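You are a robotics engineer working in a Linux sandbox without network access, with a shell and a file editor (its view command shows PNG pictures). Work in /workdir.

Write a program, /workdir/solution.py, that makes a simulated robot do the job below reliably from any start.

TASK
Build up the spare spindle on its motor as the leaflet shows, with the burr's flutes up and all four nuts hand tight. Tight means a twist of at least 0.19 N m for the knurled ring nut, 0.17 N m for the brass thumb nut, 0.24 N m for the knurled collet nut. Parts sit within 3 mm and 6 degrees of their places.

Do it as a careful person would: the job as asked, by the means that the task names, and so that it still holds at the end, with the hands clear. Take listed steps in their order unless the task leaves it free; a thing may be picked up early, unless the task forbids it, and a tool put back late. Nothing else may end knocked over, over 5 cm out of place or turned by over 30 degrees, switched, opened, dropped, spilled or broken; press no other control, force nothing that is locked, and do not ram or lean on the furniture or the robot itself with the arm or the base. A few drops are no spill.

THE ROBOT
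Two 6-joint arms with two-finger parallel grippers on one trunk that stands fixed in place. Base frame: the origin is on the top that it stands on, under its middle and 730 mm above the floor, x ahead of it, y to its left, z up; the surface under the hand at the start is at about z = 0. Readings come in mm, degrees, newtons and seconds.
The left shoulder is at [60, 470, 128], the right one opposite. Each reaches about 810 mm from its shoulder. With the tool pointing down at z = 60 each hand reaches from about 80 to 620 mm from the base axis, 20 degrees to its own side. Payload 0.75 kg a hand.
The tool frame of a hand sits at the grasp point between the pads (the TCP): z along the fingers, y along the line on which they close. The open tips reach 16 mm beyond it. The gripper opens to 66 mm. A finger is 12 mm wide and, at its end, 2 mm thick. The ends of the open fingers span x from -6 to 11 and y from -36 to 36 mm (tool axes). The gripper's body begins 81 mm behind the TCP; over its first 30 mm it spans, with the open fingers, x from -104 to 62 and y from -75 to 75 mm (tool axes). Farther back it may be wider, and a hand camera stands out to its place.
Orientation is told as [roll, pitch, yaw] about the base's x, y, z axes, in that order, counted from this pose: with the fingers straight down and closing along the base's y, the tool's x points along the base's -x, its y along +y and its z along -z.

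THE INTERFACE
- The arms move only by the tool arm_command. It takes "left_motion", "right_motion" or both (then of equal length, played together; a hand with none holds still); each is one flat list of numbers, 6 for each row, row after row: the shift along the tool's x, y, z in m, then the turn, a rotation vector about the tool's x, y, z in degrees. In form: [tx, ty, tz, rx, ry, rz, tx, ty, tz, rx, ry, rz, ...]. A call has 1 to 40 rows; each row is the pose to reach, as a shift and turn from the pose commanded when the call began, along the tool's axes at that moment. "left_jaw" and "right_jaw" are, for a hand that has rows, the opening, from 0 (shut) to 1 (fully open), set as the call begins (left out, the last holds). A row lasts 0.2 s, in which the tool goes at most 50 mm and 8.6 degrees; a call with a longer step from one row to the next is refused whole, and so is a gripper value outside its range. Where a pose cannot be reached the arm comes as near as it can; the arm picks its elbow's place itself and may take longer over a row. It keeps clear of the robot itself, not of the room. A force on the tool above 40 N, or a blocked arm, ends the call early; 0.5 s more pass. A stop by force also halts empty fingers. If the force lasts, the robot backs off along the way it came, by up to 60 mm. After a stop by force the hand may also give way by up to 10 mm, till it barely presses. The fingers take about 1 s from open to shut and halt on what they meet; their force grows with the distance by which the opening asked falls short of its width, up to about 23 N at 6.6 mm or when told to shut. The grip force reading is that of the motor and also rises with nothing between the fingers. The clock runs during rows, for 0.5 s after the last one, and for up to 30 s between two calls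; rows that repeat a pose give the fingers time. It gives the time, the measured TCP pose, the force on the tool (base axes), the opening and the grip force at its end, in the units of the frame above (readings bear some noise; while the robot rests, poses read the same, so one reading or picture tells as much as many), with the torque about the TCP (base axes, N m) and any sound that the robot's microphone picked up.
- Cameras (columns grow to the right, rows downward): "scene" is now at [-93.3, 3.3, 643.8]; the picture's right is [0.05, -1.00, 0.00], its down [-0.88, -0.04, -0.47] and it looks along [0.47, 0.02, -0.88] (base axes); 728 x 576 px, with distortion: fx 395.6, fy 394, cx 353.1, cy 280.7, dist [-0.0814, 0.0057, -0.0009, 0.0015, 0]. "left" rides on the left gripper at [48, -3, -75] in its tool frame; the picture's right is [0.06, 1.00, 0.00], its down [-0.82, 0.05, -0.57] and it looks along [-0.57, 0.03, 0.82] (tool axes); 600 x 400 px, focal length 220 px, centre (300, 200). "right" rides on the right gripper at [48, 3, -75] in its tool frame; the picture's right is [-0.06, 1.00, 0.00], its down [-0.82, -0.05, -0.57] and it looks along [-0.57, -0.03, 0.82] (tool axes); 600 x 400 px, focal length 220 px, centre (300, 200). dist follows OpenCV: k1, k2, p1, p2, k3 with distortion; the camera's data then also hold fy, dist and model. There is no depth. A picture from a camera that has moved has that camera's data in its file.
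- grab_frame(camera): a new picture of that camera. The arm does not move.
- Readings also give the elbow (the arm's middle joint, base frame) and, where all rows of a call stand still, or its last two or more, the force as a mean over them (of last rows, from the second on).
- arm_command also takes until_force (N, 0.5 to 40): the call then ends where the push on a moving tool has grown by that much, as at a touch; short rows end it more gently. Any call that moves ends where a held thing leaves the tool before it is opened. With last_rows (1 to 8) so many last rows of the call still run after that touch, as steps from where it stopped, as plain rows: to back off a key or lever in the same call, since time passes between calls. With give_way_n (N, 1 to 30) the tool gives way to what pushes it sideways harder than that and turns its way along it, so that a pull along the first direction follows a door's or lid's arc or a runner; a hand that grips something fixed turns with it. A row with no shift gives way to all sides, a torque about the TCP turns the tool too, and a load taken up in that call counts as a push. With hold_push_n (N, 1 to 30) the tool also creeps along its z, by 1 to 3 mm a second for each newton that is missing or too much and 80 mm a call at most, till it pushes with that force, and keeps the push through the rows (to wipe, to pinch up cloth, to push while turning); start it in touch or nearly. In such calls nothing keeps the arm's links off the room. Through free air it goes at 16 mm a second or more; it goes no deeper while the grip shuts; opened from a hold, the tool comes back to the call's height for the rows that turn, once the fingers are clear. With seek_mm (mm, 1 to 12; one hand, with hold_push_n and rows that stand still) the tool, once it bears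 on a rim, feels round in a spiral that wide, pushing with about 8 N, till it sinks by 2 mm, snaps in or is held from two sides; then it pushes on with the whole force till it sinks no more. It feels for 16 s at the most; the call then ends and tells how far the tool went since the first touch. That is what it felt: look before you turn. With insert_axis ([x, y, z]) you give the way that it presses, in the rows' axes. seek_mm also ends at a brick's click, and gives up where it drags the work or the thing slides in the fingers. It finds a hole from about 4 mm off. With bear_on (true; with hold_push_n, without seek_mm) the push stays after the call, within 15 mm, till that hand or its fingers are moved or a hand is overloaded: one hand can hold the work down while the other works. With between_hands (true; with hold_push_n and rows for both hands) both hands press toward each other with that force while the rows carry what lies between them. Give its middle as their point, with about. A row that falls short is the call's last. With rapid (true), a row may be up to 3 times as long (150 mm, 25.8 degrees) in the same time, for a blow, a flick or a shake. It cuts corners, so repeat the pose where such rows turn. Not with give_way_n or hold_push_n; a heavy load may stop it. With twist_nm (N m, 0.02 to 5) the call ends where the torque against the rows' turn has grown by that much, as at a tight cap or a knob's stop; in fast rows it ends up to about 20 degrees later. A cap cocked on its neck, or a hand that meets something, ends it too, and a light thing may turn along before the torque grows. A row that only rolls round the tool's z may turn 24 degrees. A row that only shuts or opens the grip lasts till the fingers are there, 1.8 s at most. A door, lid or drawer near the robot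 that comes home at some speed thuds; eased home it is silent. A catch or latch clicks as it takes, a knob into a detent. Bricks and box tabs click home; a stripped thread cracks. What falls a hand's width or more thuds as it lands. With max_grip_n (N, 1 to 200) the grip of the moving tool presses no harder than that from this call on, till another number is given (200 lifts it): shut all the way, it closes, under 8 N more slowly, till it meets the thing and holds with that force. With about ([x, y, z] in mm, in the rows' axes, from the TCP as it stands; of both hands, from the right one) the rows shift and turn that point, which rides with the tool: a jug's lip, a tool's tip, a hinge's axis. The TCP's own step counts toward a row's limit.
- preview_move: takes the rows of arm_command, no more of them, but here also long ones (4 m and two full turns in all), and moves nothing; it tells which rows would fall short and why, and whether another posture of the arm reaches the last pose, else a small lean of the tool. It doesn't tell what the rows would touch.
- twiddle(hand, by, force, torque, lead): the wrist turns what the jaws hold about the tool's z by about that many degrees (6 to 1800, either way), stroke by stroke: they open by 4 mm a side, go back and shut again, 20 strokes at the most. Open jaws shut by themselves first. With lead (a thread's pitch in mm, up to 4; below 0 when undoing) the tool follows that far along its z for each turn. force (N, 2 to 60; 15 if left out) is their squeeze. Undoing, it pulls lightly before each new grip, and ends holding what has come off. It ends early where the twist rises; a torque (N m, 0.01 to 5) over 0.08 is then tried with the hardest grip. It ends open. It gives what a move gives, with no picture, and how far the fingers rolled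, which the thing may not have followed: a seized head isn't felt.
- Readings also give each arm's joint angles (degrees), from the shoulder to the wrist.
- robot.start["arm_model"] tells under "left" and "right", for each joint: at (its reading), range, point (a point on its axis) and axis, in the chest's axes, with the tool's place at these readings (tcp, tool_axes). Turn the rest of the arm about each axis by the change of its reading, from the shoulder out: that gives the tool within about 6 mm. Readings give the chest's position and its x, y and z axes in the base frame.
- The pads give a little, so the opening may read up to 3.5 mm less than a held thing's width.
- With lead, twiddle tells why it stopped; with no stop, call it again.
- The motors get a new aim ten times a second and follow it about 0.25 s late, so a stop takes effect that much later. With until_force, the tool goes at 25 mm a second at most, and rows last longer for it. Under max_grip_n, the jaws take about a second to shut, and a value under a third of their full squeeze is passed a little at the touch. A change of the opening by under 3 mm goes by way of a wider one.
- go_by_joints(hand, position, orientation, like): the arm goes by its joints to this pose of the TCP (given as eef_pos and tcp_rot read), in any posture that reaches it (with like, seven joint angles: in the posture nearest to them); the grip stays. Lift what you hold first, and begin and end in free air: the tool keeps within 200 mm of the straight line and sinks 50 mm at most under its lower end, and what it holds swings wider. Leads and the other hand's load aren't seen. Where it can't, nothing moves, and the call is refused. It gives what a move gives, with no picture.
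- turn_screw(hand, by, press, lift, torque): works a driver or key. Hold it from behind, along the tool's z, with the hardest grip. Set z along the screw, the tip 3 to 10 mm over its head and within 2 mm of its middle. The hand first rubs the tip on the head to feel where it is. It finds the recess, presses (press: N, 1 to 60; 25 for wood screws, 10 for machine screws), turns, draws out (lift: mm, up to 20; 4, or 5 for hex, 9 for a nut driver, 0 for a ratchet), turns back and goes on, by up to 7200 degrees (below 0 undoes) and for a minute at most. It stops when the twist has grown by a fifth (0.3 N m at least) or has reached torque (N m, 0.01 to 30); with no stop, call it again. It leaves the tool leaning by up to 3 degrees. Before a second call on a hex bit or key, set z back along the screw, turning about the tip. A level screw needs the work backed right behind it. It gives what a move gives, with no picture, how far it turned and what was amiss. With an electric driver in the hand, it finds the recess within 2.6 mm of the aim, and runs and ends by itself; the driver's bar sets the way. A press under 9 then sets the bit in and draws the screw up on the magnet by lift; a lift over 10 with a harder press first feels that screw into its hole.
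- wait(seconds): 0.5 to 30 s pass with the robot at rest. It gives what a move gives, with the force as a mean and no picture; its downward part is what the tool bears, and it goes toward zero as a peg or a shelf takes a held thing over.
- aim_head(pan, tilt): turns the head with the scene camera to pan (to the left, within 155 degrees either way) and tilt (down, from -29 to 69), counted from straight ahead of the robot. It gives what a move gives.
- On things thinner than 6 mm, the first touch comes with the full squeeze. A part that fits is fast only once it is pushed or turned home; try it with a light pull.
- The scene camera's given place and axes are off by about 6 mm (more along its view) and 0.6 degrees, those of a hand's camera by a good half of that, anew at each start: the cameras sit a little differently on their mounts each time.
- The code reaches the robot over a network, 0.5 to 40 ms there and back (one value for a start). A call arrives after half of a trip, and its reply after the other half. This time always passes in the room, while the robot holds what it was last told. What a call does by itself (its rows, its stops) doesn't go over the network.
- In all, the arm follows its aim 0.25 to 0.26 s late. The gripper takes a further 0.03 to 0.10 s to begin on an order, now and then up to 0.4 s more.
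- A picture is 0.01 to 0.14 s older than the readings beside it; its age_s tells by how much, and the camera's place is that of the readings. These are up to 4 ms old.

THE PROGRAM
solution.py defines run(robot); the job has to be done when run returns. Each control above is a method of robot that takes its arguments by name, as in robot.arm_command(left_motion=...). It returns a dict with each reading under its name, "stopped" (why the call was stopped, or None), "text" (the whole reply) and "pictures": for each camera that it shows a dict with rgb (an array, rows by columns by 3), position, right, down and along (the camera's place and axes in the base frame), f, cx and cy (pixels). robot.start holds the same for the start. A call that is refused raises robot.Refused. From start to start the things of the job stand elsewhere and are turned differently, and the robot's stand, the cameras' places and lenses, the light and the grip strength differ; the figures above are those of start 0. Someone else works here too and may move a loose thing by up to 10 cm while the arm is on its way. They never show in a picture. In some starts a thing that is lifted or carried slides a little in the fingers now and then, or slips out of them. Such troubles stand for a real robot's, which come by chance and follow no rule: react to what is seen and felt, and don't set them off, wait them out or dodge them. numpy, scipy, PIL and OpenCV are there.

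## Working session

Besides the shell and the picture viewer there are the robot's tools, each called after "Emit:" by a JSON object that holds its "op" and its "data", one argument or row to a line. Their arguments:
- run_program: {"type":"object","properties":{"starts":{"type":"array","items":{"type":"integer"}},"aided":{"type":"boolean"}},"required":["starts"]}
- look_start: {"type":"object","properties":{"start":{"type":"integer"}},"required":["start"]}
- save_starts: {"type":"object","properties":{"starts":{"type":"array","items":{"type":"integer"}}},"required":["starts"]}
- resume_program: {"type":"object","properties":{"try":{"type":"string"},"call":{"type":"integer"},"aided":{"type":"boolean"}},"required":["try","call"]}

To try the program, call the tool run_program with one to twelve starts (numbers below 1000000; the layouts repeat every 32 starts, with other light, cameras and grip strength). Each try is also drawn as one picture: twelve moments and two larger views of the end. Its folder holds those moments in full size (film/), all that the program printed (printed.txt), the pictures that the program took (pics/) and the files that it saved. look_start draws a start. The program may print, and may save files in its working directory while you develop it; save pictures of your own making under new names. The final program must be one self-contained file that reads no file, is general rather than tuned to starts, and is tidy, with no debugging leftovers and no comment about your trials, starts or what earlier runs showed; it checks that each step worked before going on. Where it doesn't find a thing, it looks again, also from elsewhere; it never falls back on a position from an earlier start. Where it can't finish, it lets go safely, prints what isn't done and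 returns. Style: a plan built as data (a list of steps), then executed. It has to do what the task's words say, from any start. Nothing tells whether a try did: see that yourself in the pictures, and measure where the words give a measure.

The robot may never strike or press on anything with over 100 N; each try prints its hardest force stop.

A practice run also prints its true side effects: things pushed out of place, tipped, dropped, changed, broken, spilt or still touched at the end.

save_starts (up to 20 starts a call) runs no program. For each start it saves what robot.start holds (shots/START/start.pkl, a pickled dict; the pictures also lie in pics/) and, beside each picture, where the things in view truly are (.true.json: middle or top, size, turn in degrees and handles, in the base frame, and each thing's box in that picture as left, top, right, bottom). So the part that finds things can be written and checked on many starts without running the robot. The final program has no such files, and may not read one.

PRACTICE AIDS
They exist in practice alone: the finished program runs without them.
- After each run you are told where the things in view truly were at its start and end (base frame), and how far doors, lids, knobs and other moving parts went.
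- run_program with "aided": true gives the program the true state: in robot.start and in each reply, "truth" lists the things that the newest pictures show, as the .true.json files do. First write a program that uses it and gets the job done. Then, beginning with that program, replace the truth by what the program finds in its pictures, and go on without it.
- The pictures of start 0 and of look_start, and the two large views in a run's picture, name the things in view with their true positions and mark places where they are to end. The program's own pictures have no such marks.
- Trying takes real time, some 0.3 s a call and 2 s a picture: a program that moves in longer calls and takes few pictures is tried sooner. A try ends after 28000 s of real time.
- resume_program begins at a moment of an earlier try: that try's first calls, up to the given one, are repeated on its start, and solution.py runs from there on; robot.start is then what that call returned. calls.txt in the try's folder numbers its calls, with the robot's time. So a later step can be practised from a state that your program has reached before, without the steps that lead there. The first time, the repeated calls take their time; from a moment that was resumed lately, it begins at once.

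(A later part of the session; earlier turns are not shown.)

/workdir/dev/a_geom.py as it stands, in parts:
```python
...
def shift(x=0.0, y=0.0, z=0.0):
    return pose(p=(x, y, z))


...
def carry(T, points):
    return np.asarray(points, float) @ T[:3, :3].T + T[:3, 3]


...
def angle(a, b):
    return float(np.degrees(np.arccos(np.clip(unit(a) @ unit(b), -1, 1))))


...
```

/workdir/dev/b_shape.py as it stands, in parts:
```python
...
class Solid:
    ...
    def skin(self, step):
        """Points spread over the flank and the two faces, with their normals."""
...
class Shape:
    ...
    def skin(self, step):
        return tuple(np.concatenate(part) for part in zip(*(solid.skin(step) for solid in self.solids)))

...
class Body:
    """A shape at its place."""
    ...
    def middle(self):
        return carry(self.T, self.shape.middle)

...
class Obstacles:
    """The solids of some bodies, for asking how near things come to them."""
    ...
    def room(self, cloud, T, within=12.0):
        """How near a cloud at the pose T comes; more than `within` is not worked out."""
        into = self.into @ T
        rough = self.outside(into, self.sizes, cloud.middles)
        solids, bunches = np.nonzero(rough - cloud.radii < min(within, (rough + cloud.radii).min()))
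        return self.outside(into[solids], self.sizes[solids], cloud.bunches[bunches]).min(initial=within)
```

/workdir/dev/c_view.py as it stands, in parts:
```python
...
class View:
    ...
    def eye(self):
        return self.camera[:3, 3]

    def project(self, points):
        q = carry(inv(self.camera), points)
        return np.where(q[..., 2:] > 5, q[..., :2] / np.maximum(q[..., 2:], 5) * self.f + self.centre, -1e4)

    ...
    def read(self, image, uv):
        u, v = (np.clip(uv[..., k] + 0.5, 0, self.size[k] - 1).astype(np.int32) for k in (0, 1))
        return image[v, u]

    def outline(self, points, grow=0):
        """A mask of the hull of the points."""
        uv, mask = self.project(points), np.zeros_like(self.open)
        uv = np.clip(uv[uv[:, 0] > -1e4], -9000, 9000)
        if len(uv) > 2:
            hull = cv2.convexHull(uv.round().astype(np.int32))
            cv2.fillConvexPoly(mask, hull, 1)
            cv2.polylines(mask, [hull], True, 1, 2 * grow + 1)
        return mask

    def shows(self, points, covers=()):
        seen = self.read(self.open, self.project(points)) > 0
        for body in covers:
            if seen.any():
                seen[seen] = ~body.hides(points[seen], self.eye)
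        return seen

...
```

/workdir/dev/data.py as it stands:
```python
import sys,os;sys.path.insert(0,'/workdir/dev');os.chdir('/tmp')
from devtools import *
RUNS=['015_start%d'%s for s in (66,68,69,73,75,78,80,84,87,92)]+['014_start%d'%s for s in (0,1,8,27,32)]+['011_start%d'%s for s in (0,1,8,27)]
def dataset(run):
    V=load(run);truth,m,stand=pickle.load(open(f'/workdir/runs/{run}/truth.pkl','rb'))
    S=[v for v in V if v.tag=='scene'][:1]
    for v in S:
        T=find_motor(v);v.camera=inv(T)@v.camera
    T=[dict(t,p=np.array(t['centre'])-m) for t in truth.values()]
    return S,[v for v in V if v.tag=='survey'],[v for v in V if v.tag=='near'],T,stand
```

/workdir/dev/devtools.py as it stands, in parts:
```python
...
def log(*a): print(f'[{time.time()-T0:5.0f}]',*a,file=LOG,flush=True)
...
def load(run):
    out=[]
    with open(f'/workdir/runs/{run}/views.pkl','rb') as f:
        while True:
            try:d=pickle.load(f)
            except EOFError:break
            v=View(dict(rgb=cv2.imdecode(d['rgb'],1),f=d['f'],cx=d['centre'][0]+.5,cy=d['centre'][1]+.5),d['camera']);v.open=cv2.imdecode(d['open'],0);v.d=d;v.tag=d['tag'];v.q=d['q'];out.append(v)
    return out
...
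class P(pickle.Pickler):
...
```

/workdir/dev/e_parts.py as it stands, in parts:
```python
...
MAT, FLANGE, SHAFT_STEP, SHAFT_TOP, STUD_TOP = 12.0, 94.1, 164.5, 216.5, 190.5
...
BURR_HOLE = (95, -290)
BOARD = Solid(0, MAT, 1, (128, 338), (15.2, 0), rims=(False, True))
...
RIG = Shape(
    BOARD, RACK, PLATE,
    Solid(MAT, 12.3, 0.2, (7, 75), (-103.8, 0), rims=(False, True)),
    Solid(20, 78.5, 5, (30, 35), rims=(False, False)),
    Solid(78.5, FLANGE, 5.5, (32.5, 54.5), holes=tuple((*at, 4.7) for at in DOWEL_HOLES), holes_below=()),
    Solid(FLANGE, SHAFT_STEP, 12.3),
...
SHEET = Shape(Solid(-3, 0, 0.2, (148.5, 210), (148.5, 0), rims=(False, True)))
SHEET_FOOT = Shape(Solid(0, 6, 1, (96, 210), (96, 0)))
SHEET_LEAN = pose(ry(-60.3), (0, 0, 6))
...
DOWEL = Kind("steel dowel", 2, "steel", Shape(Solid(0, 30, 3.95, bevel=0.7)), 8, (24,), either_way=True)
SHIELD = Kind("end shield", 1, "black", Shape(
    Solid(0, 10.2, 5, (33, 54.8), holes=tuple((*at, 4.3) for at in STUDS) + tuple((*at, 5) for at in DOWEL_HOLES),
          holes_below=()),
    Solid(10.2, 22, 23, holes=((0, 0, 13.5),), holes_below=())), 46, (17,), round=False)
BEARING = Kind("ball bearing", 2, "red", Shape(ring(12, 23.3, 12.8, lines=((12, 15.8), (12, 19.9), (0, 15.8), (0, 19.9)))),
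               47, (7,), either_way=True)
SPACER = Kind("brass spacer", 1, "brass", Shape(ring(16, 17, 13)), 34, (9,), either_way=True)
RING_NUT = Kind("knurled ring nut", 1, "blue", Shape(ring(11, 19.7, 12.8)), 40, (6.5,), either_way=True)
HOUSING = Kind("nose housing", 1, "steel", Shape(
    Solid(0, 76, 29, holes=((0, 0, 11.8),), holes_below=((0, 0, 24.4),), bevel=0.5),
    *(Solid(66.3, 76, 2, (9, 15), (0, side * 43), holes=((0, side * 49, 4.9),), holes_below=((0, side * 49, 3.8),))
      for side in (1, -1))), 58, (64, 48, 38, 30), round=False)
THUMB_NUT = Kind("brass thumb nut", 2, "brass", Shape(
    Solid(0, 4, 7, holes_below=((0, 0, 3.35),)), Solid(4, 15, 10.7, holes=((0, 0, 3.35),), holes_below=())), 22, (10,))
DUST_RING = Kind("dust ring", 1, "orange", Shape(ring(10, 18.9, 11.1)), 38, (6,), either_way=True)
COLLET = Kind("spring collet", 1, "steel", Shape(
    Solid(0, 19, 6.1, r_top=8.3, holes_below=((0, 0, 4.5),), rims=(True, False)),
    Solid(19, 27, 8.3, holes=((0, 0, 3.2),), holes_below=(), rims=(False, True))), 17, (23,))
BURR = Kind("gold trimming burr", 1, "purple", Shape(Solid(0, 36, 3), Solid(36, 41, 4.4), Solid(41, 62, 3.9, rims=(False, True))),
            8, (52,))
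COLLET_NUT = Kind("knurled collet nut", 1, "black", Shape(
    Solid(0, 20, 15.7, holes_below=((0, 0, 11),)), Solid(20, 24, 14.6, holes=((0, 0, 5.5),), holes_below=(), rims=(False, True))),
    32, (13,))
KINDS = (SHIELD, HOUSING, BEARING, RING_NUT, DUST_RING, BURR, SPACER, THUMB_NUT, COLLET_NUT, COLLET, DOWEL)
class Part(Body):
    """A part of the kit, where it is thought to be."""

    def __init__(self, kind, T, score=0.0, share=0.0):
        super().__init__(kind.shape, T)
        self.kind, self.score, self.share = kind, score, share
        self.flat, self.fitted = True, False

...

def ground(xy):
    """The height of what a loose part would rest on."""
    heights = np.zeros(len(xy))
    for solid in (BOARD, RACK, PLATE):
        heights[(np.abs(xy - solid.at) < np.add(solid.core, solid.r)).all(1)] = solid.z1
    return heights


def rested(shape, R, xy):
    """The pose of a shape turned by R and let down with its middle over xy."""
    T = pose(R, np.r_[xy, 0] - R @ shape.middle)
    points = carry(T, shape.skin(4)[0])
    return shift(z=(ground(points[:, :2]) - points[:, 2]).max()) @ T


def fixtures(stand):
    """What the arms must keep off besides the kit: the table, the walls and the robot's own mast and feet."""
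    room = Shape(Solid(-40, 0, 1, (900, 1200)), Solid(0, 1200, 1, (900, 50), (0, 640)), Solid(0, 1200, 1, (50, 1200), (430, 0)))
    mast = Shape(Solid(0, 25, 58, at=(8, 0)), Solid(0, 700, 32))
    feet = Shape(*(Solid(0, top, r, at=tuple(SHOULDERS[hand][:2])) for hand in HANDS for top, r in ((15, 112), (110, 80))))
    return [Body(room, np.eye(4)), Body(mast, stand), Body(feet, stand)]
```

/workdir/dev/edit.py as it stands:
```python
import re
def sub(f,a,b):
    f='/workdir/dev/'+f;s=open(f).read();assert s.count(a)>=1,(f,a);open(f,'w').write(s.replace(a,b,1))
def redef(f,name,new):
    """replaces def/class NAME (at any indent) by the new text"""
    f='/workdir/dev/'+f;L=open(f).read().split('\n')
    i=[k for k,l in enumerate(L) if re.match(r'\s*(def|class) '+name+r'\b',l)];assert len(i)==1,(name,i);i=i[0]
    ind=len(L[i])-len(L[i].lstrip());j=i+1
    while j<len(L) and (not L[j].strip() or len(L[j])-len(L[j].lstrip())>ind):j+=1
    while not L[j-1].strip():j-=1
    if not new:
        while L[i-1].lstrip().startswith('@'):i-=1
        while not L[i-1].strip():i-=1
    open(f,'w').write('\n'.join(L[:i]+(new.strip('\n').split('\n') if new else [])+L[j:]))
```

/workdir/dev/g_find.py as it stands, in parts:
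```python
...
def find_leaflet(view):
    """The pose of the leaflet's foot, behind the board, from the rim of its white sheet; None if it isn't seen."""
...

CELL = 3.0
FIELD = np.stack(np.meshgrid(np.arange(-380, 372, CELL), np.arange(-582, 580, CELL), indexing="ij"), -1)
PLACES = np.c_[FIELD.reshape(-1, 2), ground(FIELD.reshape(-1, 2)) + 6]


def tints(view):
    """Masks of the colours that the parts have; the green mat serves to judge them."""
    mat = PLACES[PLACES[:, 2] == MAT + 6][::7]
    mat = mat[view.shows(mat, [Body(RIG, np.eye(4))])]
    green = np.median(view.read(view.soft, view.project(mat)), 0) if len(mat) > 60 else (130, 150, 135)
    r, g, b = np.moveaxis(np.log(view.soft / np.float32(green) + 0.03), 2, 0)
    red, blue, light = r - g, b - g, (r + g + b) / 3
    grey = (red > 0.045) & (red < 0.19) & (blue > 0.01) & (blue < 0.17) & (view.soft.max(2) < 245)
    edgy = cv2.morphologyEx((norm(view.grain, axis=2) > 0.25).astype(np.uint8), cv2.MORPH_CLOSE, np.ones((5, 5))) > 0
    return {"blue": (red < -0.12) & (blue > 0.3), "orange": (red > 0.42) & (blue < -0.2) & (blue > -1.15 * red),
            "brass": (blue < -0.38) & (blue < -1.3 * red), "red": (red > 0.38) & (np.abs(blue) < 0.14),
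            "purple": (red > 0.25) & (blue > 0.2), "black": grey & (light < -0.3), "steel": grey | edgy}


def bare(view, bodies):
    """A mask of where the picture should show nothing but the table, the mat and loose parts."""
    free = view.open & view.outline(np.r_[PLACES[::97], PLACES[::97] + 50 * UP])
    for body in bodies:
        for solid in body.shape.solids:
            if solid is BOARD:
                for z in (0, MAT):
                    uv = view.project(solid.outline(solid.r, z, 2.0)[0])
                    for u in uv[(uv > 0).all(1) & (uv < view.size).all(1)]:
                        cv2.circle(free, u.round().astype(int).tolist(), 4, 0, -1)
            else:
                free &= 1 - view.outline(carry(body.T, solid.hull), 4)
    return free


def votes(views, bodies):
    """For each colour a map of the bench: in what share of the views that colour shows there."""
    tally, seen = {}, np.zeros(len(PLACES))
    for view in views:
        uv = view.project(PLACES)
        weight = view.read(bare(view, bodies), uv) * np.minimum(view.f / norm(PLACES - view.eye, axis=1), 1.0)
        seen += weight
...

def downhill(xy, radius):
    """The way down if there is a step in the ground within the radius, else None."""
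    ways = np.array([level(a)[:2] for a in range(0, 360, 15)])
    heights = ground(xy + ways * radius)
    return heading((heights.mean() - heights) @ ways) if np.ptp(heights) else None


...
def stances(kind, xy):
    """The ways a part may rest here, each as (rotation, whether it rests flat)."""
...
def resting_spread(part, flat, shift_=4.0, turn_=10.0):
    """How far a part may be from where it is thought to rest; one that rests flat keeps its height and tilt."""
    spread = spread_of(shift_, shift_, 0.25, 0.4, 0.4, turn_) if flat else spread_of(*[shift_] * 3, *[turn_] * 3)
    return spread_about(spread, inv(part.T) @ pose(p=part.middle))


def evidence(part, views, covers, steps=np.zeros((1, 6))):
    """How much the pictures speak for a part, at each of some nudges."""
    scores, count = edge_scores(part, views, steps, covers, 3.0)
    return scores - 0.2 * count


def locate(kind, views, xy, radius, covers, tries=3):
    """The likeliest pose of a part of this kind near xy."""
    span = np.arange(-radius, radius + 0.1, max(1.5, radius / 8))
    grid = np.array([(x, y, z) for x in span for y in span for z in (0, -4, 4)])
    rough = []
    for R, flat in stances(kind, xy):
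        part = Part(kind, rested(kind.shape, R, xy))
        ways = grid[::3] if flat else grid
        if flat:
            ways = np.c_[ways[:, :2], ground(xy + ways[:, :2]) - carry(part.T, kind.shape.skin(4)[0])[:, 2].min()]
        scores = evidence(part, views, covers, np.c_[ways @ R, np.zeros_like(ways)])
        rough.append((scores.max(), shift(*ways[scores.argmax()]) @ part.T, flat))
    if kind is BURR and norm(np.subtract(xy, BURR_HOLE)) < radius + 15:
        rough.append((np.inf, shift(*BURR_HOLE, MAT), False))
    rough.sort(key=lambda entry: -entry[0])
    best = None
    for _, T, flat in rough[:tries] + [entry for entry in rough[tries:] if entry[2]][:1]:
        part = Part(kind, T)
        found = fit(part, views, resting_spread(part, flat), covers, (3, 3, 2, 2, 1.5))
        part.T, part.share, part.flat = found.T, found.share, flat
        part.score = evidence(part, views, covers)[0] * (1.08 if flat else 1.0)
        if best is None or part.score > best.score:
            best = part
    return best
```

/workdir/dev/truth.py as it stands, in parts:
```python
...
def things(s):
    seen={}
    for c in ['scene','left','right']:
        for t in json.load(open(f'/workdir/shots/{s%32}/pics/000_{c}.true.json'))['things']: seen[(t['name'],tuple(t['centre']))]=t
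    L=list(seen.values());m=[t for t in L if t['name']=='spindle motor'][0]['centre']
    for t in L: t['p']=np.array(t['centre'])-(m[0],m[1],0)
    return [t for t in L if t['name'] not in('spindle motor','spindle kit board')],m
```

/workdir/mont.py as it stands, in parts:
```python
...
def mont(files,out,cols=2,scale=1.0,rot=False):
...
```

View /tmp/m.png

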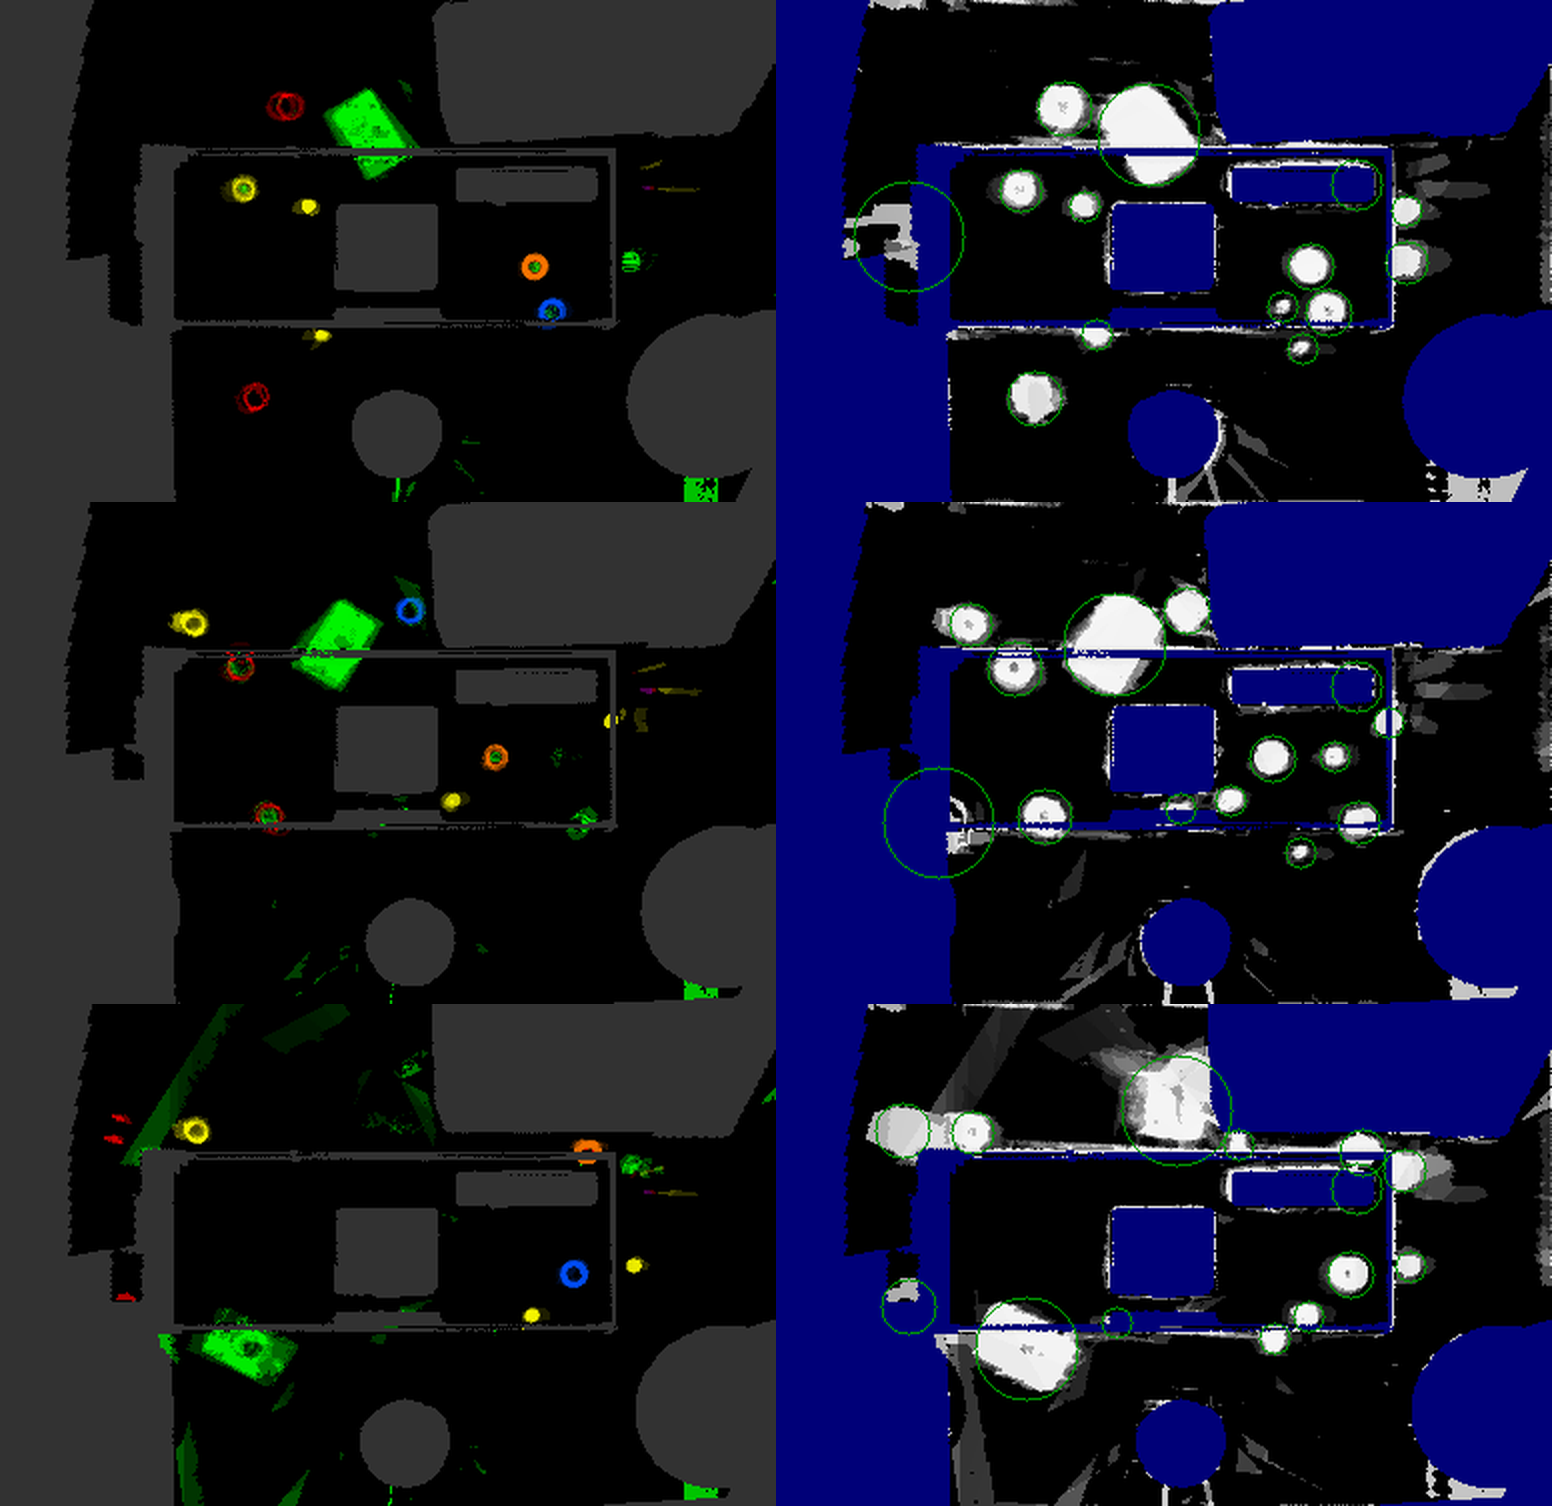

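```bash
cd /workdir/dev; export OPENBLAS_NUM_THREADS=1; python - <<'E'
from edit import *
s=open('g_find.py').read()
a=s.index('CELL = 3.0');b=s.index('def downhill(')
s=s[:a]+s[b:]
s+='''

CELL = 3.0
FIELD = np.stack(np.meshgrid(np.arange(-378, 366, CELL), np.arange(-573, 576, CELL), indexing="ij"), -1)
PLACES = np.dstack([FIELD, ground(FIELD.reshape(-1, 2)).reshape(FIELD.shape[:2])])

# In this order the parts are looked for: the colour that gives them away, and the size of the patch that it makes.
CLUES = (("red", 20, (BEARING,)), ("blue", 18, (RING_NUT,)), ("orange", 17, (DUST_RING,)), ("purple", 5, (BURR,)),
         ("brass", 15, (SPACER, THUMB_NUT)), ("black", 38, (SHIELD,)), ("odd", 33, (HOUSING,)),
         ("odd", 8, (COLLET_NUT, COLLET, DOWEL)))


@functools.lru_cache(24)
def tints(view):
    """Masks of the colours that the parts have; the green mat serves to judge them."""
    mat = PLACES[::4, ::4][PLACES[::4, ::4, 2] == MAT]
    mat = mat[view.shows(mat + UP, [Body(RIG, np.eye(4))])]
    green = np.median(view.read(view.soft, view.project(mat)), 0) if len(mat) > 40 else (130, 150, 135)
    r, g, b = np.moveaxis(np.log(view.soft / np.float32(green) + 0.03), 2, 0)
    red, blue, light = r - g, b - g, (r + g + b) / 3
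    grey = (red > 0.045) & (red < 0.19) & (blue > 0.01) & (blue < 0.17) & (view.soft.max(2) < 245)
    edgy = cv2.morphologyEx((norm(view.grain, axis=2) > 0.3).astype(np.uint8), cv2.MORPH_CLOSE, np.ones((5, 5))) > 0
    return {"blue": (red < -0.12) & (blue > 0.3), "orange": (red > 0.42) & (blue < -0.2) & (blue > -1.15 * red),
            "brass": (blue < -0.38) & (blue < -1.3 * red), "red": (red > 0.38) & (np.abs(blue) < 0.14),
            "purple": (red > 0.25) & (blue > 0.2), "black": grey & (light < -0.3), "odd": grey | edgy}


def bare(view, bodies):
    """A mask of where the picture should show nothing but the table, the mat and unknown things."""
    free = view.open & view.outline(np.r_[PLACES[::13, ::15], PLACES[::13, ::15] + 30 * UP].reshape(-1, 3))
    for body, solid in ((body, solid) for body in bodies for solid in body.shape.solids):
        if solid is not BOARD:
            free &= 1 - view.outline(carry(body.T, solid.hull), 4)
    rims = view.project(np.concatenate([BOARD.outline(BOARD.r, z, 1.0)[0] for z in (0, MAT / 2, MAT)]))
    u, v = rims[(rims > 0).all(1) & (rims < view.size - 1).all(1)].round().astype(int).T
    lines = np.zeros_like(free)
    lines[v, u] = 1
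    return free & (1 - cv2.dilate(lines, np.ones((7, 7))))


def spots(views, bodies, colour, radius, count):
    """The places where most views agree on an unknown patch of this colour and size, the clearest first."""
    tally, seen = np.zeros((2, 2, *FIELD.shape[:2]))
    for view in views:
        free, near = bare(view, bodies), np.minimum(view.f / norm(PLACES - view.eye, axis=2), 1.0)
        for k, height in enumerate((5, 20)):
            uv = view.project(PLACES + height * UP)
            seen[k] += near * view.read(free, uv)
            tally[k] += near * view.read(free & tints(view)[colour], uv)
    disc = cv2.getStructuringElement(cv2.MORPH_ELLIPSE, (2 * round(radius / CELL) + 1,) * 2).astype(float)
    votes = cv2.filter2D((tally / (seen + 0.2)).max(0), -1, disc / disc.sum(), borderType=cv2.BORDER_CONSTANT)
    found = []
    while len(found) < count and votes.max() > (0.25 if colour == "odd" else 0.04):
        found.append(FIELD.reshape(-1, 2)[votes.argmax()])
        votes[norm(FIELD - found[-1], axis=2) < radius + 16] = 0
    return found


def nearest_views(views, xy, covers, count=4):
    """The views that show a place best."""
    points = np.r_[xy, ground(np.array([xy]))] + np.array([(9, 0, 8), (-9, 0, 8), (0, 9, 8), (0, -9, 8), (0, 0, 20)])
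    merits = [view.shows(points, covers).mean() * view.f / norm(view.eye - points[-1]) for view in views]
    return [views[k] for k in np.argsort(merits)[::-1][:count] if merits[k] > 0.3 * max(merits)]


def search(views, covers, known):
    """The parts of the kit that these pictures show, besides the known ones."""
    parts = list(known)
    for colour, radius, kinds in CLUES:
        lacking = {kind: kind.count - sum(part.kind is kind for part in parts) for kind in kinds}
        if not any(lacking.values()):
            continue
        places = spots(views, covers + parts, colour, radius, sum(lacking.values()) + (5 if DOWEL in kinds else 1))
        options = []
        for xy in [np.array(BURR_HOLE, float)] * (BURR in kinds) + places:
            if near := nearest_views(views, xy, covers):
                options += [locate(kind, near, xy, 7 + radius / 2, covers + parts) for kind in kinds if lacking[kind]]
        for part in sorted(options, key=lambda part: -part.score * part.share):
            if lacking[part.kind] and part.share > 0.28 and part.score > 0 and not any(part.meets(other) for other in parts):
                lacking[part.kind] -= 1
                parts.append(part)
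    return parts[len(known):]
'''
open('g_find.py','w').write(s)
sub('e_parts.py','''

def ground(xy)''','''
    def meets(self, other):
        """Whether the two would take up the same room."""
        return min(Obstacles([a]).room(b.shape.cloud, b.T) for a, b in ((self, other), (other, self))) < -2


def ground(xy)''')
sub('c_view.py','''        uv, mask = self.project(points), np.zeros_like(self.open)''','''        uv, mask = self.project(points), np.zeros_like(self.open)''')
E
cat > /workdir/dev/findtest.py <<'E'
import sys;sys.path.insert(0,'/workdir/dev')
from data import *
K={k.name:k for k in KINDS};rig=Body(RIG,np.eye(4))
for r in RUNS[int(sys.argv[1]):int(sys.argv[2])]:
    S,V,N,T,stand=dataset(r);L=find_leaflet(S[0]);B=[rig,Body(SHEET,L@SHEET_LEAN),Body(SHEET_FOOT,L)]+fixtures(stand)[1:]
    t=time.time();P=search(S+V,B,[]);print(r,round(time.time()-t),len(P),'min share',round(min(p.share for p in P),2))
    pickle.dump([(p.kind.name,p.T,p.flat) for p in P],open(f'/tmp/found_{r}.pkl','wb'))
    for t in T:
        if t['name'] not in K:continue
        k=K[t['name']];C=[p for p in P if p.kind is k and norm((p.middle-t['p'])[:2])<15]
        if not C:print('   MISSED',k.name,t['p'].round(),t['tilt']);continue
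        p=C[0];P.remove(p);tilt=angle(p.T[:3,2],UP);tt=t['tilt']
        if k.either_way:tilt,tt=min(tilt,180-tilt),min(tt,180-tt)
        if abs(tilt-tt)>10 or norm((p.middle-t['p'])[:2])>4:print('   off',k.name,t['p'].round(),t['tilt'],round(tilt),p.middle-t['p'],round(p.share,2))
    for p in P:print('   FALSE',p.kind.name,p.middle.round(),round(p.tilt),round(p.share,2),round(p.score))
E
timeout 550 python findtest.py 0 7 > /tmp/o1 2>&1 & timeout 550 python findtest.py 7 14 > /tmp/o2 2>&1; wait; cat /tmp/o1 /tmp/o2
```

```text
015_start66 57 14 min share 0.49
   off brass thumb nut [-49. 149.  20.] 0 180 [-0.29 -0.57 -0.47] 0.49
015_start68 43 14 min share 0.41
   MISSED steel dowel [  67. -236.   27.] 0
   off brass thumb nut [  36. -196.   20.] 0 180 [ 1.01  0.44 -0.53] 0.41
   off brass thumb nut [  24. -335.   20.] 0 180 [ 0.96  0.53 -0.5 ] 0.57
   FALSE steel dowel [239. 352.   4.] 90 0.49 6
015_start69 41 14 min share 0.29
   MISSED nose housing [-35. 165.  50.] 0
   off brass thumb nut [  64. -188.   20.] 0 180 [ 0.32  0.53 -0.55] 0.39
   MISSED knurled collet nut [126.  12.  24.] 0
   FALSE nose housing [112.  32.  43.] 84 0.31 6
   FALSE knurled collet nut [-37.  95.  30.] 28 0.29 18
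015_start73 63 14 min share 0.49
   off spring collet [  55. -364.    8.] 83 111 [ 0.96 -1.73  0.79] 0.71
   off brass thumb nut [ 62. 119.  20.] 0 180 [ 0.54 -0.7  -0.48] 0.49
   off brass thumb nut [-130.  100.   11.] 90 160 [-0.51  0.88 -0.28] 0.54
015_start75 66 13 min share 0.63
   MISSED steel dowel [-88. -26.  27.] 0
   off brass thumb nut [  40. -337.   20.] 0 180 [ 1.27  0.34 -0.51] 0.63
015_start78 63 14 min share 0.36
   off steel dowel [ 162. -264.    4.] 90 90 [ 1.31  5.51 -0.39] 0.64
   off brass thumb nut [ -17. -123.   20.] 0 180 [ 0.28 -0.13 -0.51] 0.36
015_start80 83 13 min share 0.4
   MISSED steel dowel [-118. -293.   15.] 27
   off brass thumb nut [-112.  176.   20.] 0 180 [-0.29 -0.56 -0.46] 0.51
   off brass thumb nut [95. 43. 20.] 0 180 [ 0.12 -1.73 -0.46] 0.4
015_start84 51 14 min share 0.39
   MISSED steel dowel [ -24. -338.   27.] 0
   off brass thumb nut [134. -46.  20.] 0 180 [ 0.01 -0.59 -0.56] 0.39
   off brass thumb nut [ 159. -268.   11.] 90 0 [ 0.95  0.11 -3.51] 0.49
   FALSE steel dowel [-130.  335.   19.] 32 0.68 5
015_start87 49 14 min share 0.39
   MISSED steel dowel [-105.   69.   27.] 0
   off brass thumb nut [ -96. -218.   20.] 0 180 [-0.    0.59 -0.48] 0.43
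   off brass thumb nut [ -22. -370.    8.] 0 180 [-0.03 -0.52 -0.5 ] 0.56
   off knurled collet nut [ 122. -363.   12.] 0 173 [ 0.4  -0.47 -2.75] 0.59
   FALSE steel dowel [214.  12.   4.] 90 0.39 7
015_start92 35 12 min share 0.31
   MISSED steel dowel [-89. -73.  27.] 0
   MISSED steel dowel [-122.   75.   15.] 0
   off brass spacer [ 13. 351.  15.] 28 0 [ 2.1  -4.45 -6.99] 0.31
   off spring collet [159. -95.   8.] 86 110 [ 1.62  0.81 -0.3 ] 0.76
   off brass thumb nut [ 135. -297.   20.] 0 180 [ 0.62 -0.41 -0.47] 0.44
   off brass thumb nut [ 156. -201.    8.] 0 180 [-0.02  0.41 -0.52] 0.54
014_start0 53 14 min share 0.35
   off brass thumb nut [  15. -380.    8.] 0 180 [ 0.36 -0.86 -0.49] 0.49
   off brass thumb nut [-61. -96.  20.] 0 180 [-0.08  0.64 -0.49] 0.35
014_start1 68 14 min share 0.49
   off brass thumb nut [  39. -361.    8.] 0 180 [ 1.12 -0.44 -0.46] 0.49
014_start8 69 14 min share 0.39
   MISSED steel dowel [-100.    4.   27.] 0
   off brass thumb nut [157.  23.   8.] 0 180 [ 0.76  1.52 -0.58] 0.39
   off knurled collet nut [ 111. -372.   12.] 0 180 [-1.46  0.24 -0.04] 0.64
   FALSE steel dowel [ 126. -358.   18.] 26 0.4 2
014_start27 65 14 min share 0.31
   MISSED steel dowel [  68. -336.   27.] 0
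   off end shield [ 64. 311.  23.] 0 0 [ 4.17 -0.88 -0.08] 0.42
   off ball bearing [275. 203.   6.] 0 0 [5.65 1.49 0.02] 0.59
   off brass thumb nut [  21. -161.   20.] 0 180 [ 0.41  0.42 -0.51] 0.42
   FALSE steel dowel [-378. -200.    4.] 90 0.31 0
```

```bash
cd /workdir/dev; export OPENBLAS_NUM_THREADS=1; cat > /tmp/d.py <<'E'
import sys;sys.path.insert(0,'/workdir/dev')
from data import *
import g_find
K={k.name:k for k in KINDS};rig=Body(RIG,np.eye(4));ims=[]
for r in [RUNS[i] for i in (1,4,6,7,8,9,12,13)]:
    S,V,N,T,stand=dataset(r);L=find_leaflet(S[0]);B=[rig,Body(SHEET,L@SHEET_LEAN),Body(SHEET_FOOT,L)]+fixtures(stand)[1:]
    P=[Part(K[n],T_) for n,T_,f in pickle.load(open(f'/tmp/found_{r}.pkl','rb')) if K[n] not in(DOWEL,COLLET,COLLET_NUT)]
    o=cv2.filter2D
    def f(a,*k,**kw):
        global M;M=a;return o(a,*k,**kw)
    cv2.filter2D=f;sp=spots(S+V,B+P,'odd',8,12);cv2.filter2D=o
    im=(M[...,None]*(255,255,255)).astype(np.uint8).copy()
    for t in T:
        if K.get(t['name']) in(DOWEL,COLLET,COLLET_NUT):cv2.circle(im,(int((t['p'][1]+573)/3),int((t['p'][0]+378)/3)),9,(0,255,0))
    im=cv2.resize(im[::-1,::-1],None,fx=2,fy=2)
    for i,p in enumerate(sp):cv2.putText(im,str(i),(int(im.shape[1]-(p[1]+573)/1.5)-4,int(im.shape[0]-(p[0]+378)/1.5)+5),0,.5,(255,0,0),2)
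    ims.append(im)
mont(ims,'/tmp/m.png',2,1)
E
time timeout 550 python /tmp/d.py
```

```text
real	0m47.086s
user	0m44.033s
sys	0m1.734s
```

View /tmp/m.png

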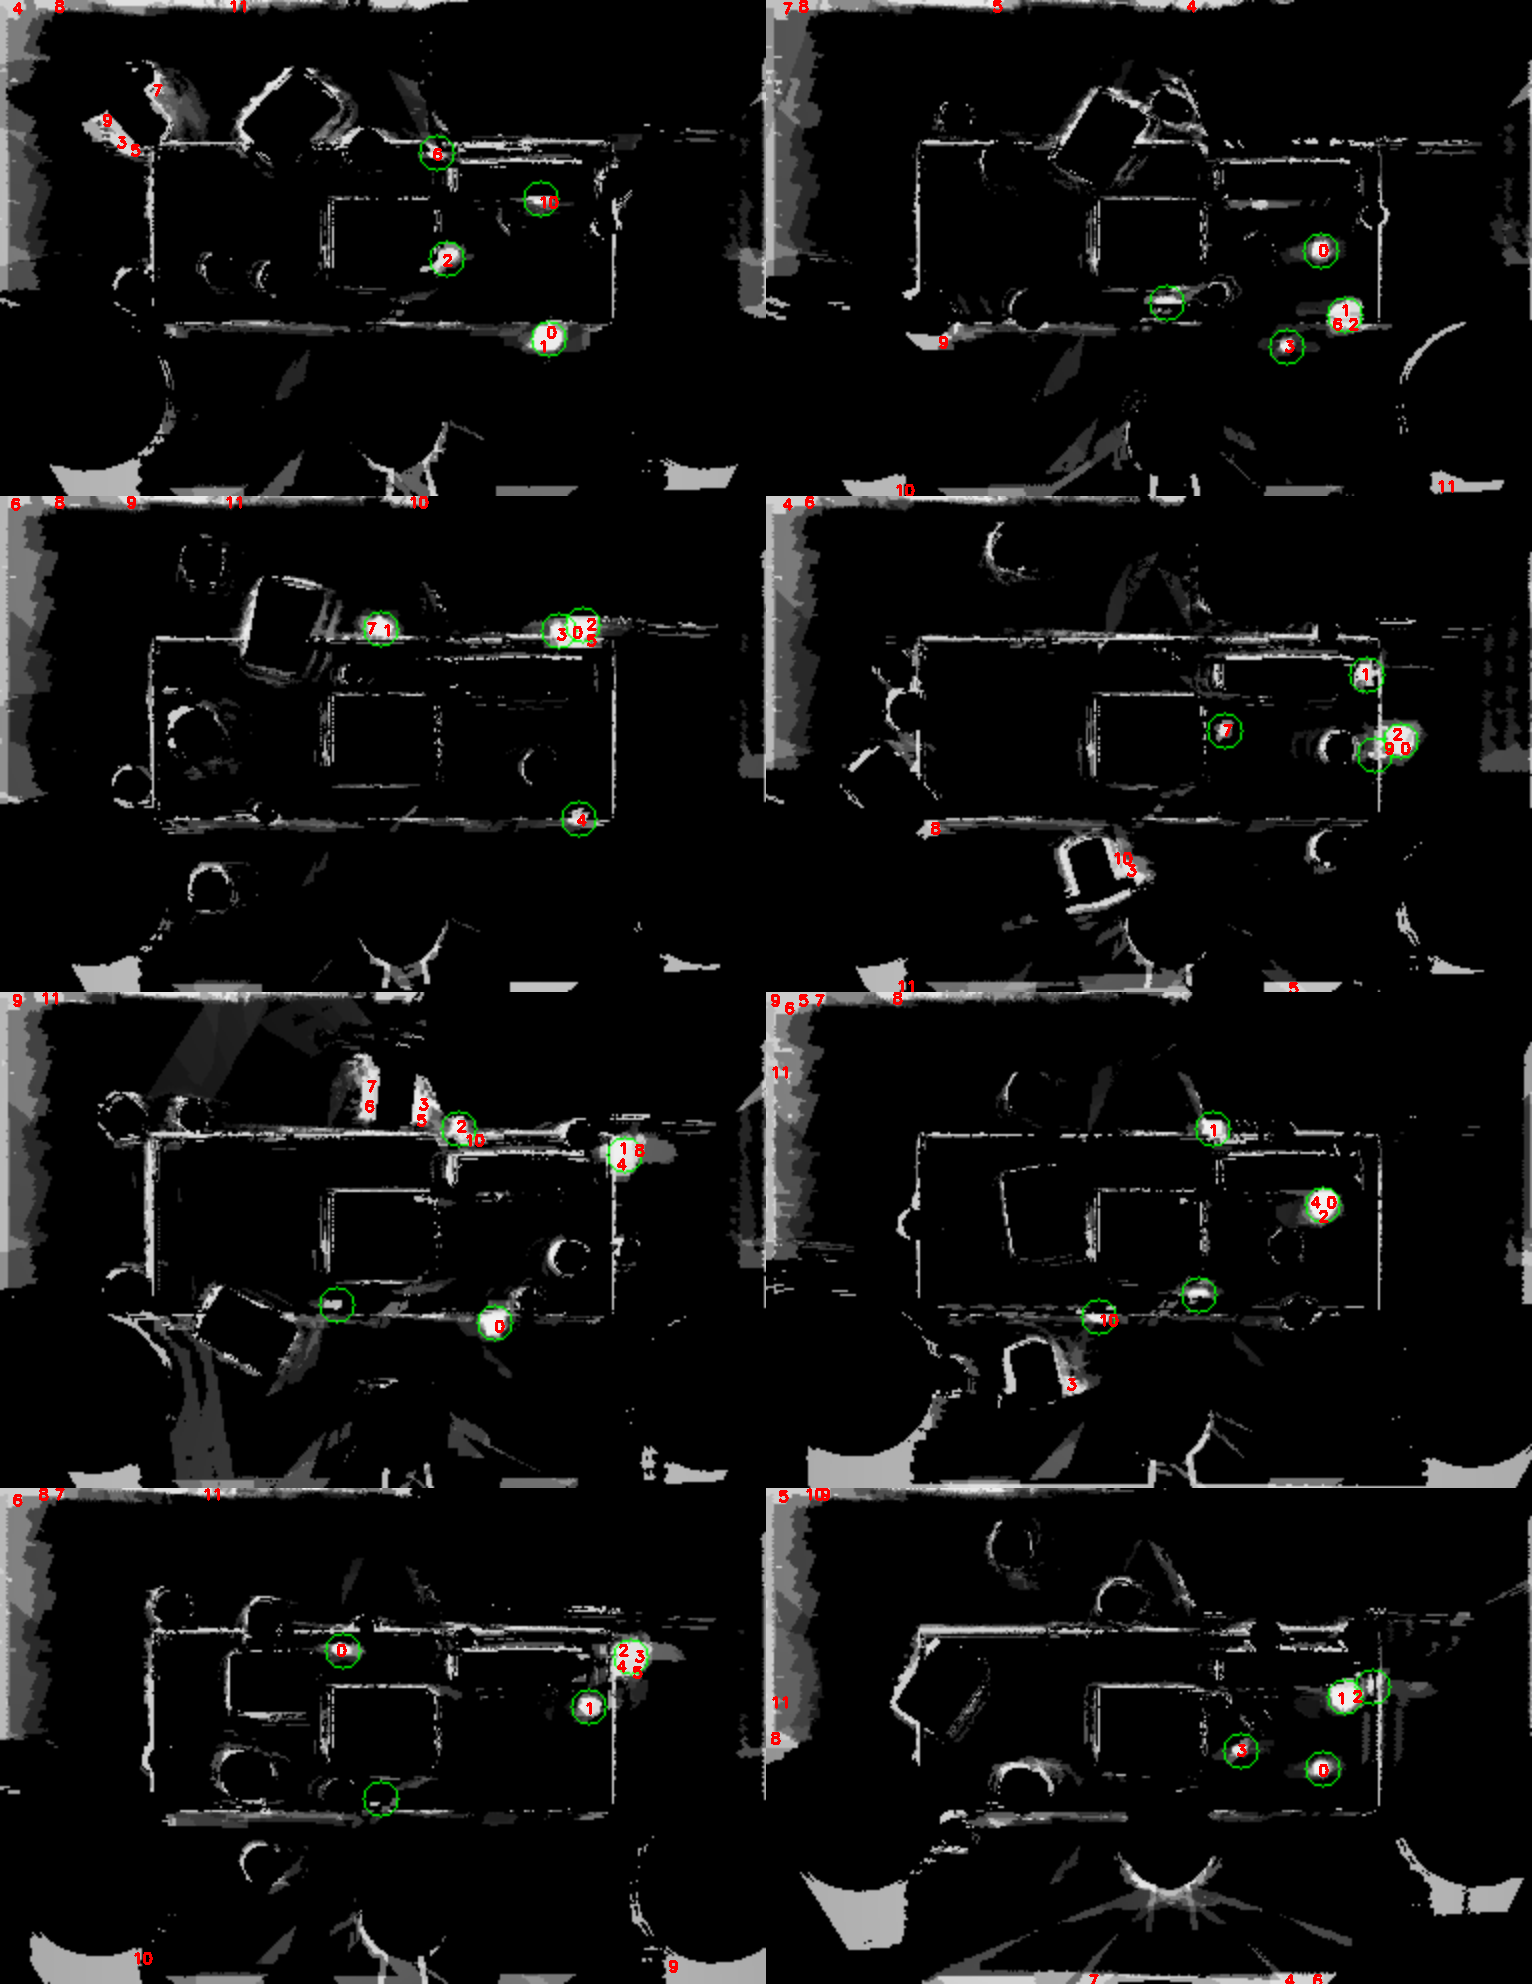

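```bash
cd /workdir/dev; export OPENBLAS_NUM_THREADS=1; timeout 300 python -m cProfile -s cumtime findtest.py 3 4 2>&1 | head -50 | cut -c1-130
```

```text
015_start73 50 14 min share 0.49
   off spring collet [  55. -364.    8.] 83 111 [ 0.96 -1.73  0.79] 0.71
   off brass thumb nut [ 62. 119.  20.] 0 180 [ 0.54 -0.7  -0.48] 0.49
   off brass thumb nut [-130.  100.   11.] 90 160 [-0.51  0.88 -0.28] 0.54
         10663531 function calls (10641827 primitive calls) in 55.862 seconds

   Ordered by: cumulative time

   ncalls  tottime  percall  cumtime  percall filename:lineno(function)
    406/1    0.014    0.000   55.919   55.919 {built-in method builtins.exec}
        1    0.001    0.001   55.919   55.919 findtest.py:1(<module>)
        1    0.002    0.002   50.444   50.444 g_find.py:173(search)
       49    0.122    0.002   46.289    0.945 g_find.py:84(locate)
     1742    0.917    0.001   36.752    0.021 c_view.py:101(edge_scores)
     7094    0.267    0.000   36.595    0.005 c_view.py:68(trace)
     1733    0.022    0.000   36.272    0.021 g_find.py:78(evidence)
     7402    1.312    0.000   25.703    0.003 c_view.py:52(shows)
    90033    2.937    0.000   22.717    0.000 b_shape.py:161(hides)
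    29015    0.425    0.000   15.594    0.001 b_shape.py:140(hides)
   126001    9.861    0.000   14.364    0.000 b_shape.py:83(hides)
     7094    0.254    0.000   10.426    0.001 b_shape.py:143(edges)
      193    0.310    0.002    9.177    0.048 c_view.py:124(fit)
    13637    2.954    0.000    7.559    0.001 b_shape.py:48(edges)
  1221152    6.583    0.000    6.583    0.000 {method 'reduce' of 'numpy.ufunc' objects}
        8    0.499    0.062    3.611    0.451 g_find.py:148(spots)
       57    0.007    0.000    3.055    0.054 __init__.py:1(<module>)
     9047    0.826    0.000    2.980    0.000 c_view.py:76(linearise)
   445733    0.448    0.000    2.949    0.000 {method 'sum' of 'numpy.ndarray' objects}
        1    0.232    0.232    2.925    2.925 g_find.py:29(find_leaflet)
   130037    1.198    0.000    2.549    0.000 _linalg.py:2623(norm)
   445733    0.259    0.000    2.501    0.000 _methods.py:49(_sum)
   171564    2.272    0.000    2.381    0.000 a_geom.py:59(carry)
     9914    1.209    0.000    2.171    0.000 c_view.py:26(project)
        6    0.079    0.013    1.981    0.330 g_find.py:36(<genexpr>)
     9044    1.913    0.000    1.913    0.000 {remap}
     5785    0.016    0.000    1.864    0.000 einsumfunc.py:1057(einsum)
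     5785    1.849    0.000    1.849    0.000 {built-in method numpy._core._multiarray_umath.c_einsum}
    71434    0.821    0.000    1.769    0.000 a_geom.py:55(inv)
   230755    0.233    0.000    1.588    0.000 {method 'max' of 'numpy.ndarray' objects}
   114346    0.372    0.000    1.564    0.000 fromnumeric.py:2241(clip)
    40446    1.139    0.000    1.511    0.000 _index_tricks_impl.py:344(__getitem__)
     9237    0.573    0.000    1.422    0.000 numeric.py:1556(cross)
    66397    0.064    0.000    1.397    0.000 a_geom.py:37(rz)
    69302    0.233    0.000    1.391    0.000 a_geom.py:25(turn)
        1    0.000    0.000    1.368    1.368 data.py:4(dataset)
   230755    0.132    0.000    1.355    0.000 _methods.py:41(_amax)
   176268    0.205    0.000    1.292    0.000 {method 'min' of 'numpy.ndarray' objects}
   101222    0.470    0.000    1.285    0.000 a_geom.py:45(pose)
   117661    0.163    0.000    1.204    0.000 fromnumeric.py:51(_wrapfunc)
     7769    0.511    0.000    1.181    0.000 c_view.py:38(read)
```

```bash
cd /workdir/dev; export OPENBLAS_NUM_THREADS=1; python - <<'E'
from edit import *
redef('g_find.py','locate','''
def locate(kind, views, xy, radius, covers, tries=4):
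    """The likeliest pose of a part of this kind near xy; the views come with the best one first."""
    span = np.arange(-radius, radius + 0.1, max(1.5, radius / 8))
    grid = np.array([(x, y, z) for x in span for y in span for z in (0, -4, 4)])
    rough = []
    for R, flat in stances(kind, xy):
        part = Part(kind, rested(kind.shape, R, xy))
        ways = grid[::3] if flat else grid
        if flat:
            ways = np.c_[ways[:, :2], ground(xy + ways[:, :2]) - carry(part.T, kind.shape.skin(4)[0])[:, 2].min()]
        scores = evidence(part, views[:3], (), np.c_[ways @ R, np.zeros_like(ways)])
        rough.append((scores.max(), shift(*ways[scores.argmax()]) @ part.T, flat))
    rough.sort(key=lambda entry: -entry[0])
    chosen = [(shift(*BURR_HOLE, MAT), False)] if kind is BURR and norm(np.subtract(xy, BURR_HOLE)) < radius + 15 else []
    for _, T, flat in rough:
        if all(angle(T[:3, 2], other[:3, 2]) > 25 or not kind.round and angle(T[:3, 0], other[:3, 0]) > 15 for other, _ in chosen):
            if len(chosen) < tries or flat and abs(T[2, 2]) > 0.99 and len(chosen) < tries + 2:
                chosen.append((T, flat))
    near = carry(chosen[0][0], np.array(list(itertools.product(*np.linspace(kind.shape.low - 8, kind.shape.high + 8, 4).T))))
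    covers = [body for body in covers if not all(view.shows(near, [body]).sum() == view.shows(near).sum() for view in views)]
    return max((refined(Part(kind, T, flat), views, covers) for T, flat in chosen), key=lambda part: part.score)
''')
sub('g_find.py','def locate(','''def refined(part, views, covers):
    """The part laid on the edges of the pictures, and scored by those that it meets and misses."""
    found = fit(part, views, resting_spread(part, part.flat), covers, (3, 3, 2, 2, 1.5))
    part.T, part.share = found.T, found.share
    part.score = found.count * (found.share - 0.35 + 0.04 * part.flat)
    DBG.append((part.kind.name[-6:],round(angle(part.T[:3,2],UP)),part.flat,round(found.share,2),found.count,round(part.score)))  # dev
    return part


DBG=[]  # dev
def locate(''')
sub('e_parts.py','''    def __init__(self, kind, T, score=0.0, share=0.0):
        super().__init__(kind.shape, T)
        self.kind, self.score, self.share = kind, score, share
        self.flat, self.fitted = True, False''','''    def __init__(self, kind, T, flat=True):
        super().__init__(kind.shape, T)
        self.kind, self.flat = kind, flat
        self.score, self.share, self.fitted = 0.0, 0.0, False''')
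E
cat > /tmp/b.py <<'E'
import sys;sys.path.insert(0,'/workdir/dev')
from data import *
import g_find
K={k.name:k for k in KINDS};rig=Body(RIG,np.eye(4))
for r in RUNS[int(sys.argv[1]):int(sys.argv[2])]:
    S,V,N,T,stand=dataset(r)
    for t in T:
        if t['name'] not in K:continue
        k=K[t['name']];p=t['p']
        for tag,W in (('far ',S+V),('near',S+V+N)):
            vs=nearest_views(W,p[:2],[rig]);g_find.DBG.clear()
            part=locate(k,vs,p[:2]+(3,-2),8,[rig]);tilt=angle(part.T[:3,2],UP);tt=t['tilt']
            if k.either_way:tilt,tt=min(tilt,180-tilt),min(tt,180-tt)
            if abs(tilt-tt)>8 or norm((part.middle-p)[:2])>3.5 or part.share<.45:print(r[4:],tag,k.name,p.round(),t['tilt'],(part.middle-p).round(1),[d[1:] for d in sorted(g_find.DBG,key=lambda d:-d[-1])[:3]])
E
timeout 550 python /tmp/b.py 0 5 > /tmp/o1 2>&1 & timeout 550 python /tmp/b.py 5 10 > /tmp/o2 2>&1; wait; cat /tmp/o1 /tmp/o2
```

```text
start68 far  nose housing [188. 367.  29.] 90 [-3.   0.6 -0.9] [(92, False, 0.41, 545, 33), (91, False, 0.35, 677, 1), (90, False, 0.34, 556, -3)]
start68 near nose housing [188. 367.  29.] 90 [ 0.3 -0.4  3.4] [(89, False, 0.42, 741, 54), (89, False, 0.35, 779, -3), (89, False, 0.32, 776, -23)]
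start73 near spring collet [  55. -364.    8.] 83 [-3.2 -1.7 -1.1] [(92, False, 0.59, 180, 42), (89, False, 0.57, 189, 42), (91, False, 0.53, 184, 32)]
start73 far  brass thumb nut [-130.  100.   11.] 90 [0.7 0.9 0.8] [(146, False, 0.55, 201, 39), (17, False, 0.63, 136, 39), (47, False, 0.61, 146, 38)]
start78 far  steel dowel [ 162. -264.    4.] 90 [ 1.7  4.1 -0.1] [(90, True, 0.54, 89, 20), (76, False, 0.57, 79, 17), (90, True, 0.49, 94, 17)]
start78 near steel dowel [ 162. -264.    4.] 90 [ 1.9 -5.7 -0.3] [(90, True, 0.54, 101, 24), (90, True, 0.36, 106, 5), (0, True, 0.32, 129, 1)]
start78 near nose housing [-36. 405.  29.] 90 [ 2.7  0.8 -2.9] [(92, False, 0.41, 463, 29), (91, False, 0.37, 479, 9), (89, False, 0.35, 564, -1)]
start80 far  steel dowel [-118. -293.   15.] 27 [  4.    4.2 -11.4] [(90, True, 0.58, 35, 10), (0, True, 0.42, 86, 9), (28, False, 0.36, 69, 0)]
start80 near steel dowel [-118. -293.   15.] 27 [-0.4  5.8 -0. ] [(0, True, 0.4, 131, 12), (90, True, 0.38, 116, 8), (31, False, 0.4, 126, 6)]
start80 far  nose housing [  8. 280.  50.] 0 [ 0.6 -0.8  0.1] [(0, True, 0.35, 769, 28), (0, True, 0.33, 662, 10), (0, True, 0.32, 668, 5)]
start80 near nose housing [  8. 280.  50.] 0 [ 0.6 -0.8  0.1] [(0, True, 0.35, 769, 28), (0, True, 0.33, 662, 10), (0, True, 0.32, 668, 5)]
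start84 far  ball bearing [287. 209.   6.] 0 [ 1.3 -3.6 -0. ] [(0, True, 0.69, 513, 197), (90, True, 0.5, 491, 92), (90, True, 0.47, 565, 89)]
start87 near steel dowel [ 161. -113.    4.] 90 [-0.7 -4.3 -0.1] [(90, True, 0.44, 92, 12), (90, True, 0.42, 99, 11), (64, False, 0.42, 85, 6)]
start87 near spring collet [-130. -168.    8.] 83 [ 2.3 -4.3  3.6] [(89, False, 0.56, 205, 42), (88, False, 0.54, 212, 41), (107, False, 0.54, 215, 40)]
start92 near spring collet [159. -95.   8.] 86 [ 0.1 -2.1  4.1] [(116, False, 0.71, 167, 60), (73, False, 0.59, 165, 40), (0, True, 0.44, 195, 25)]
```

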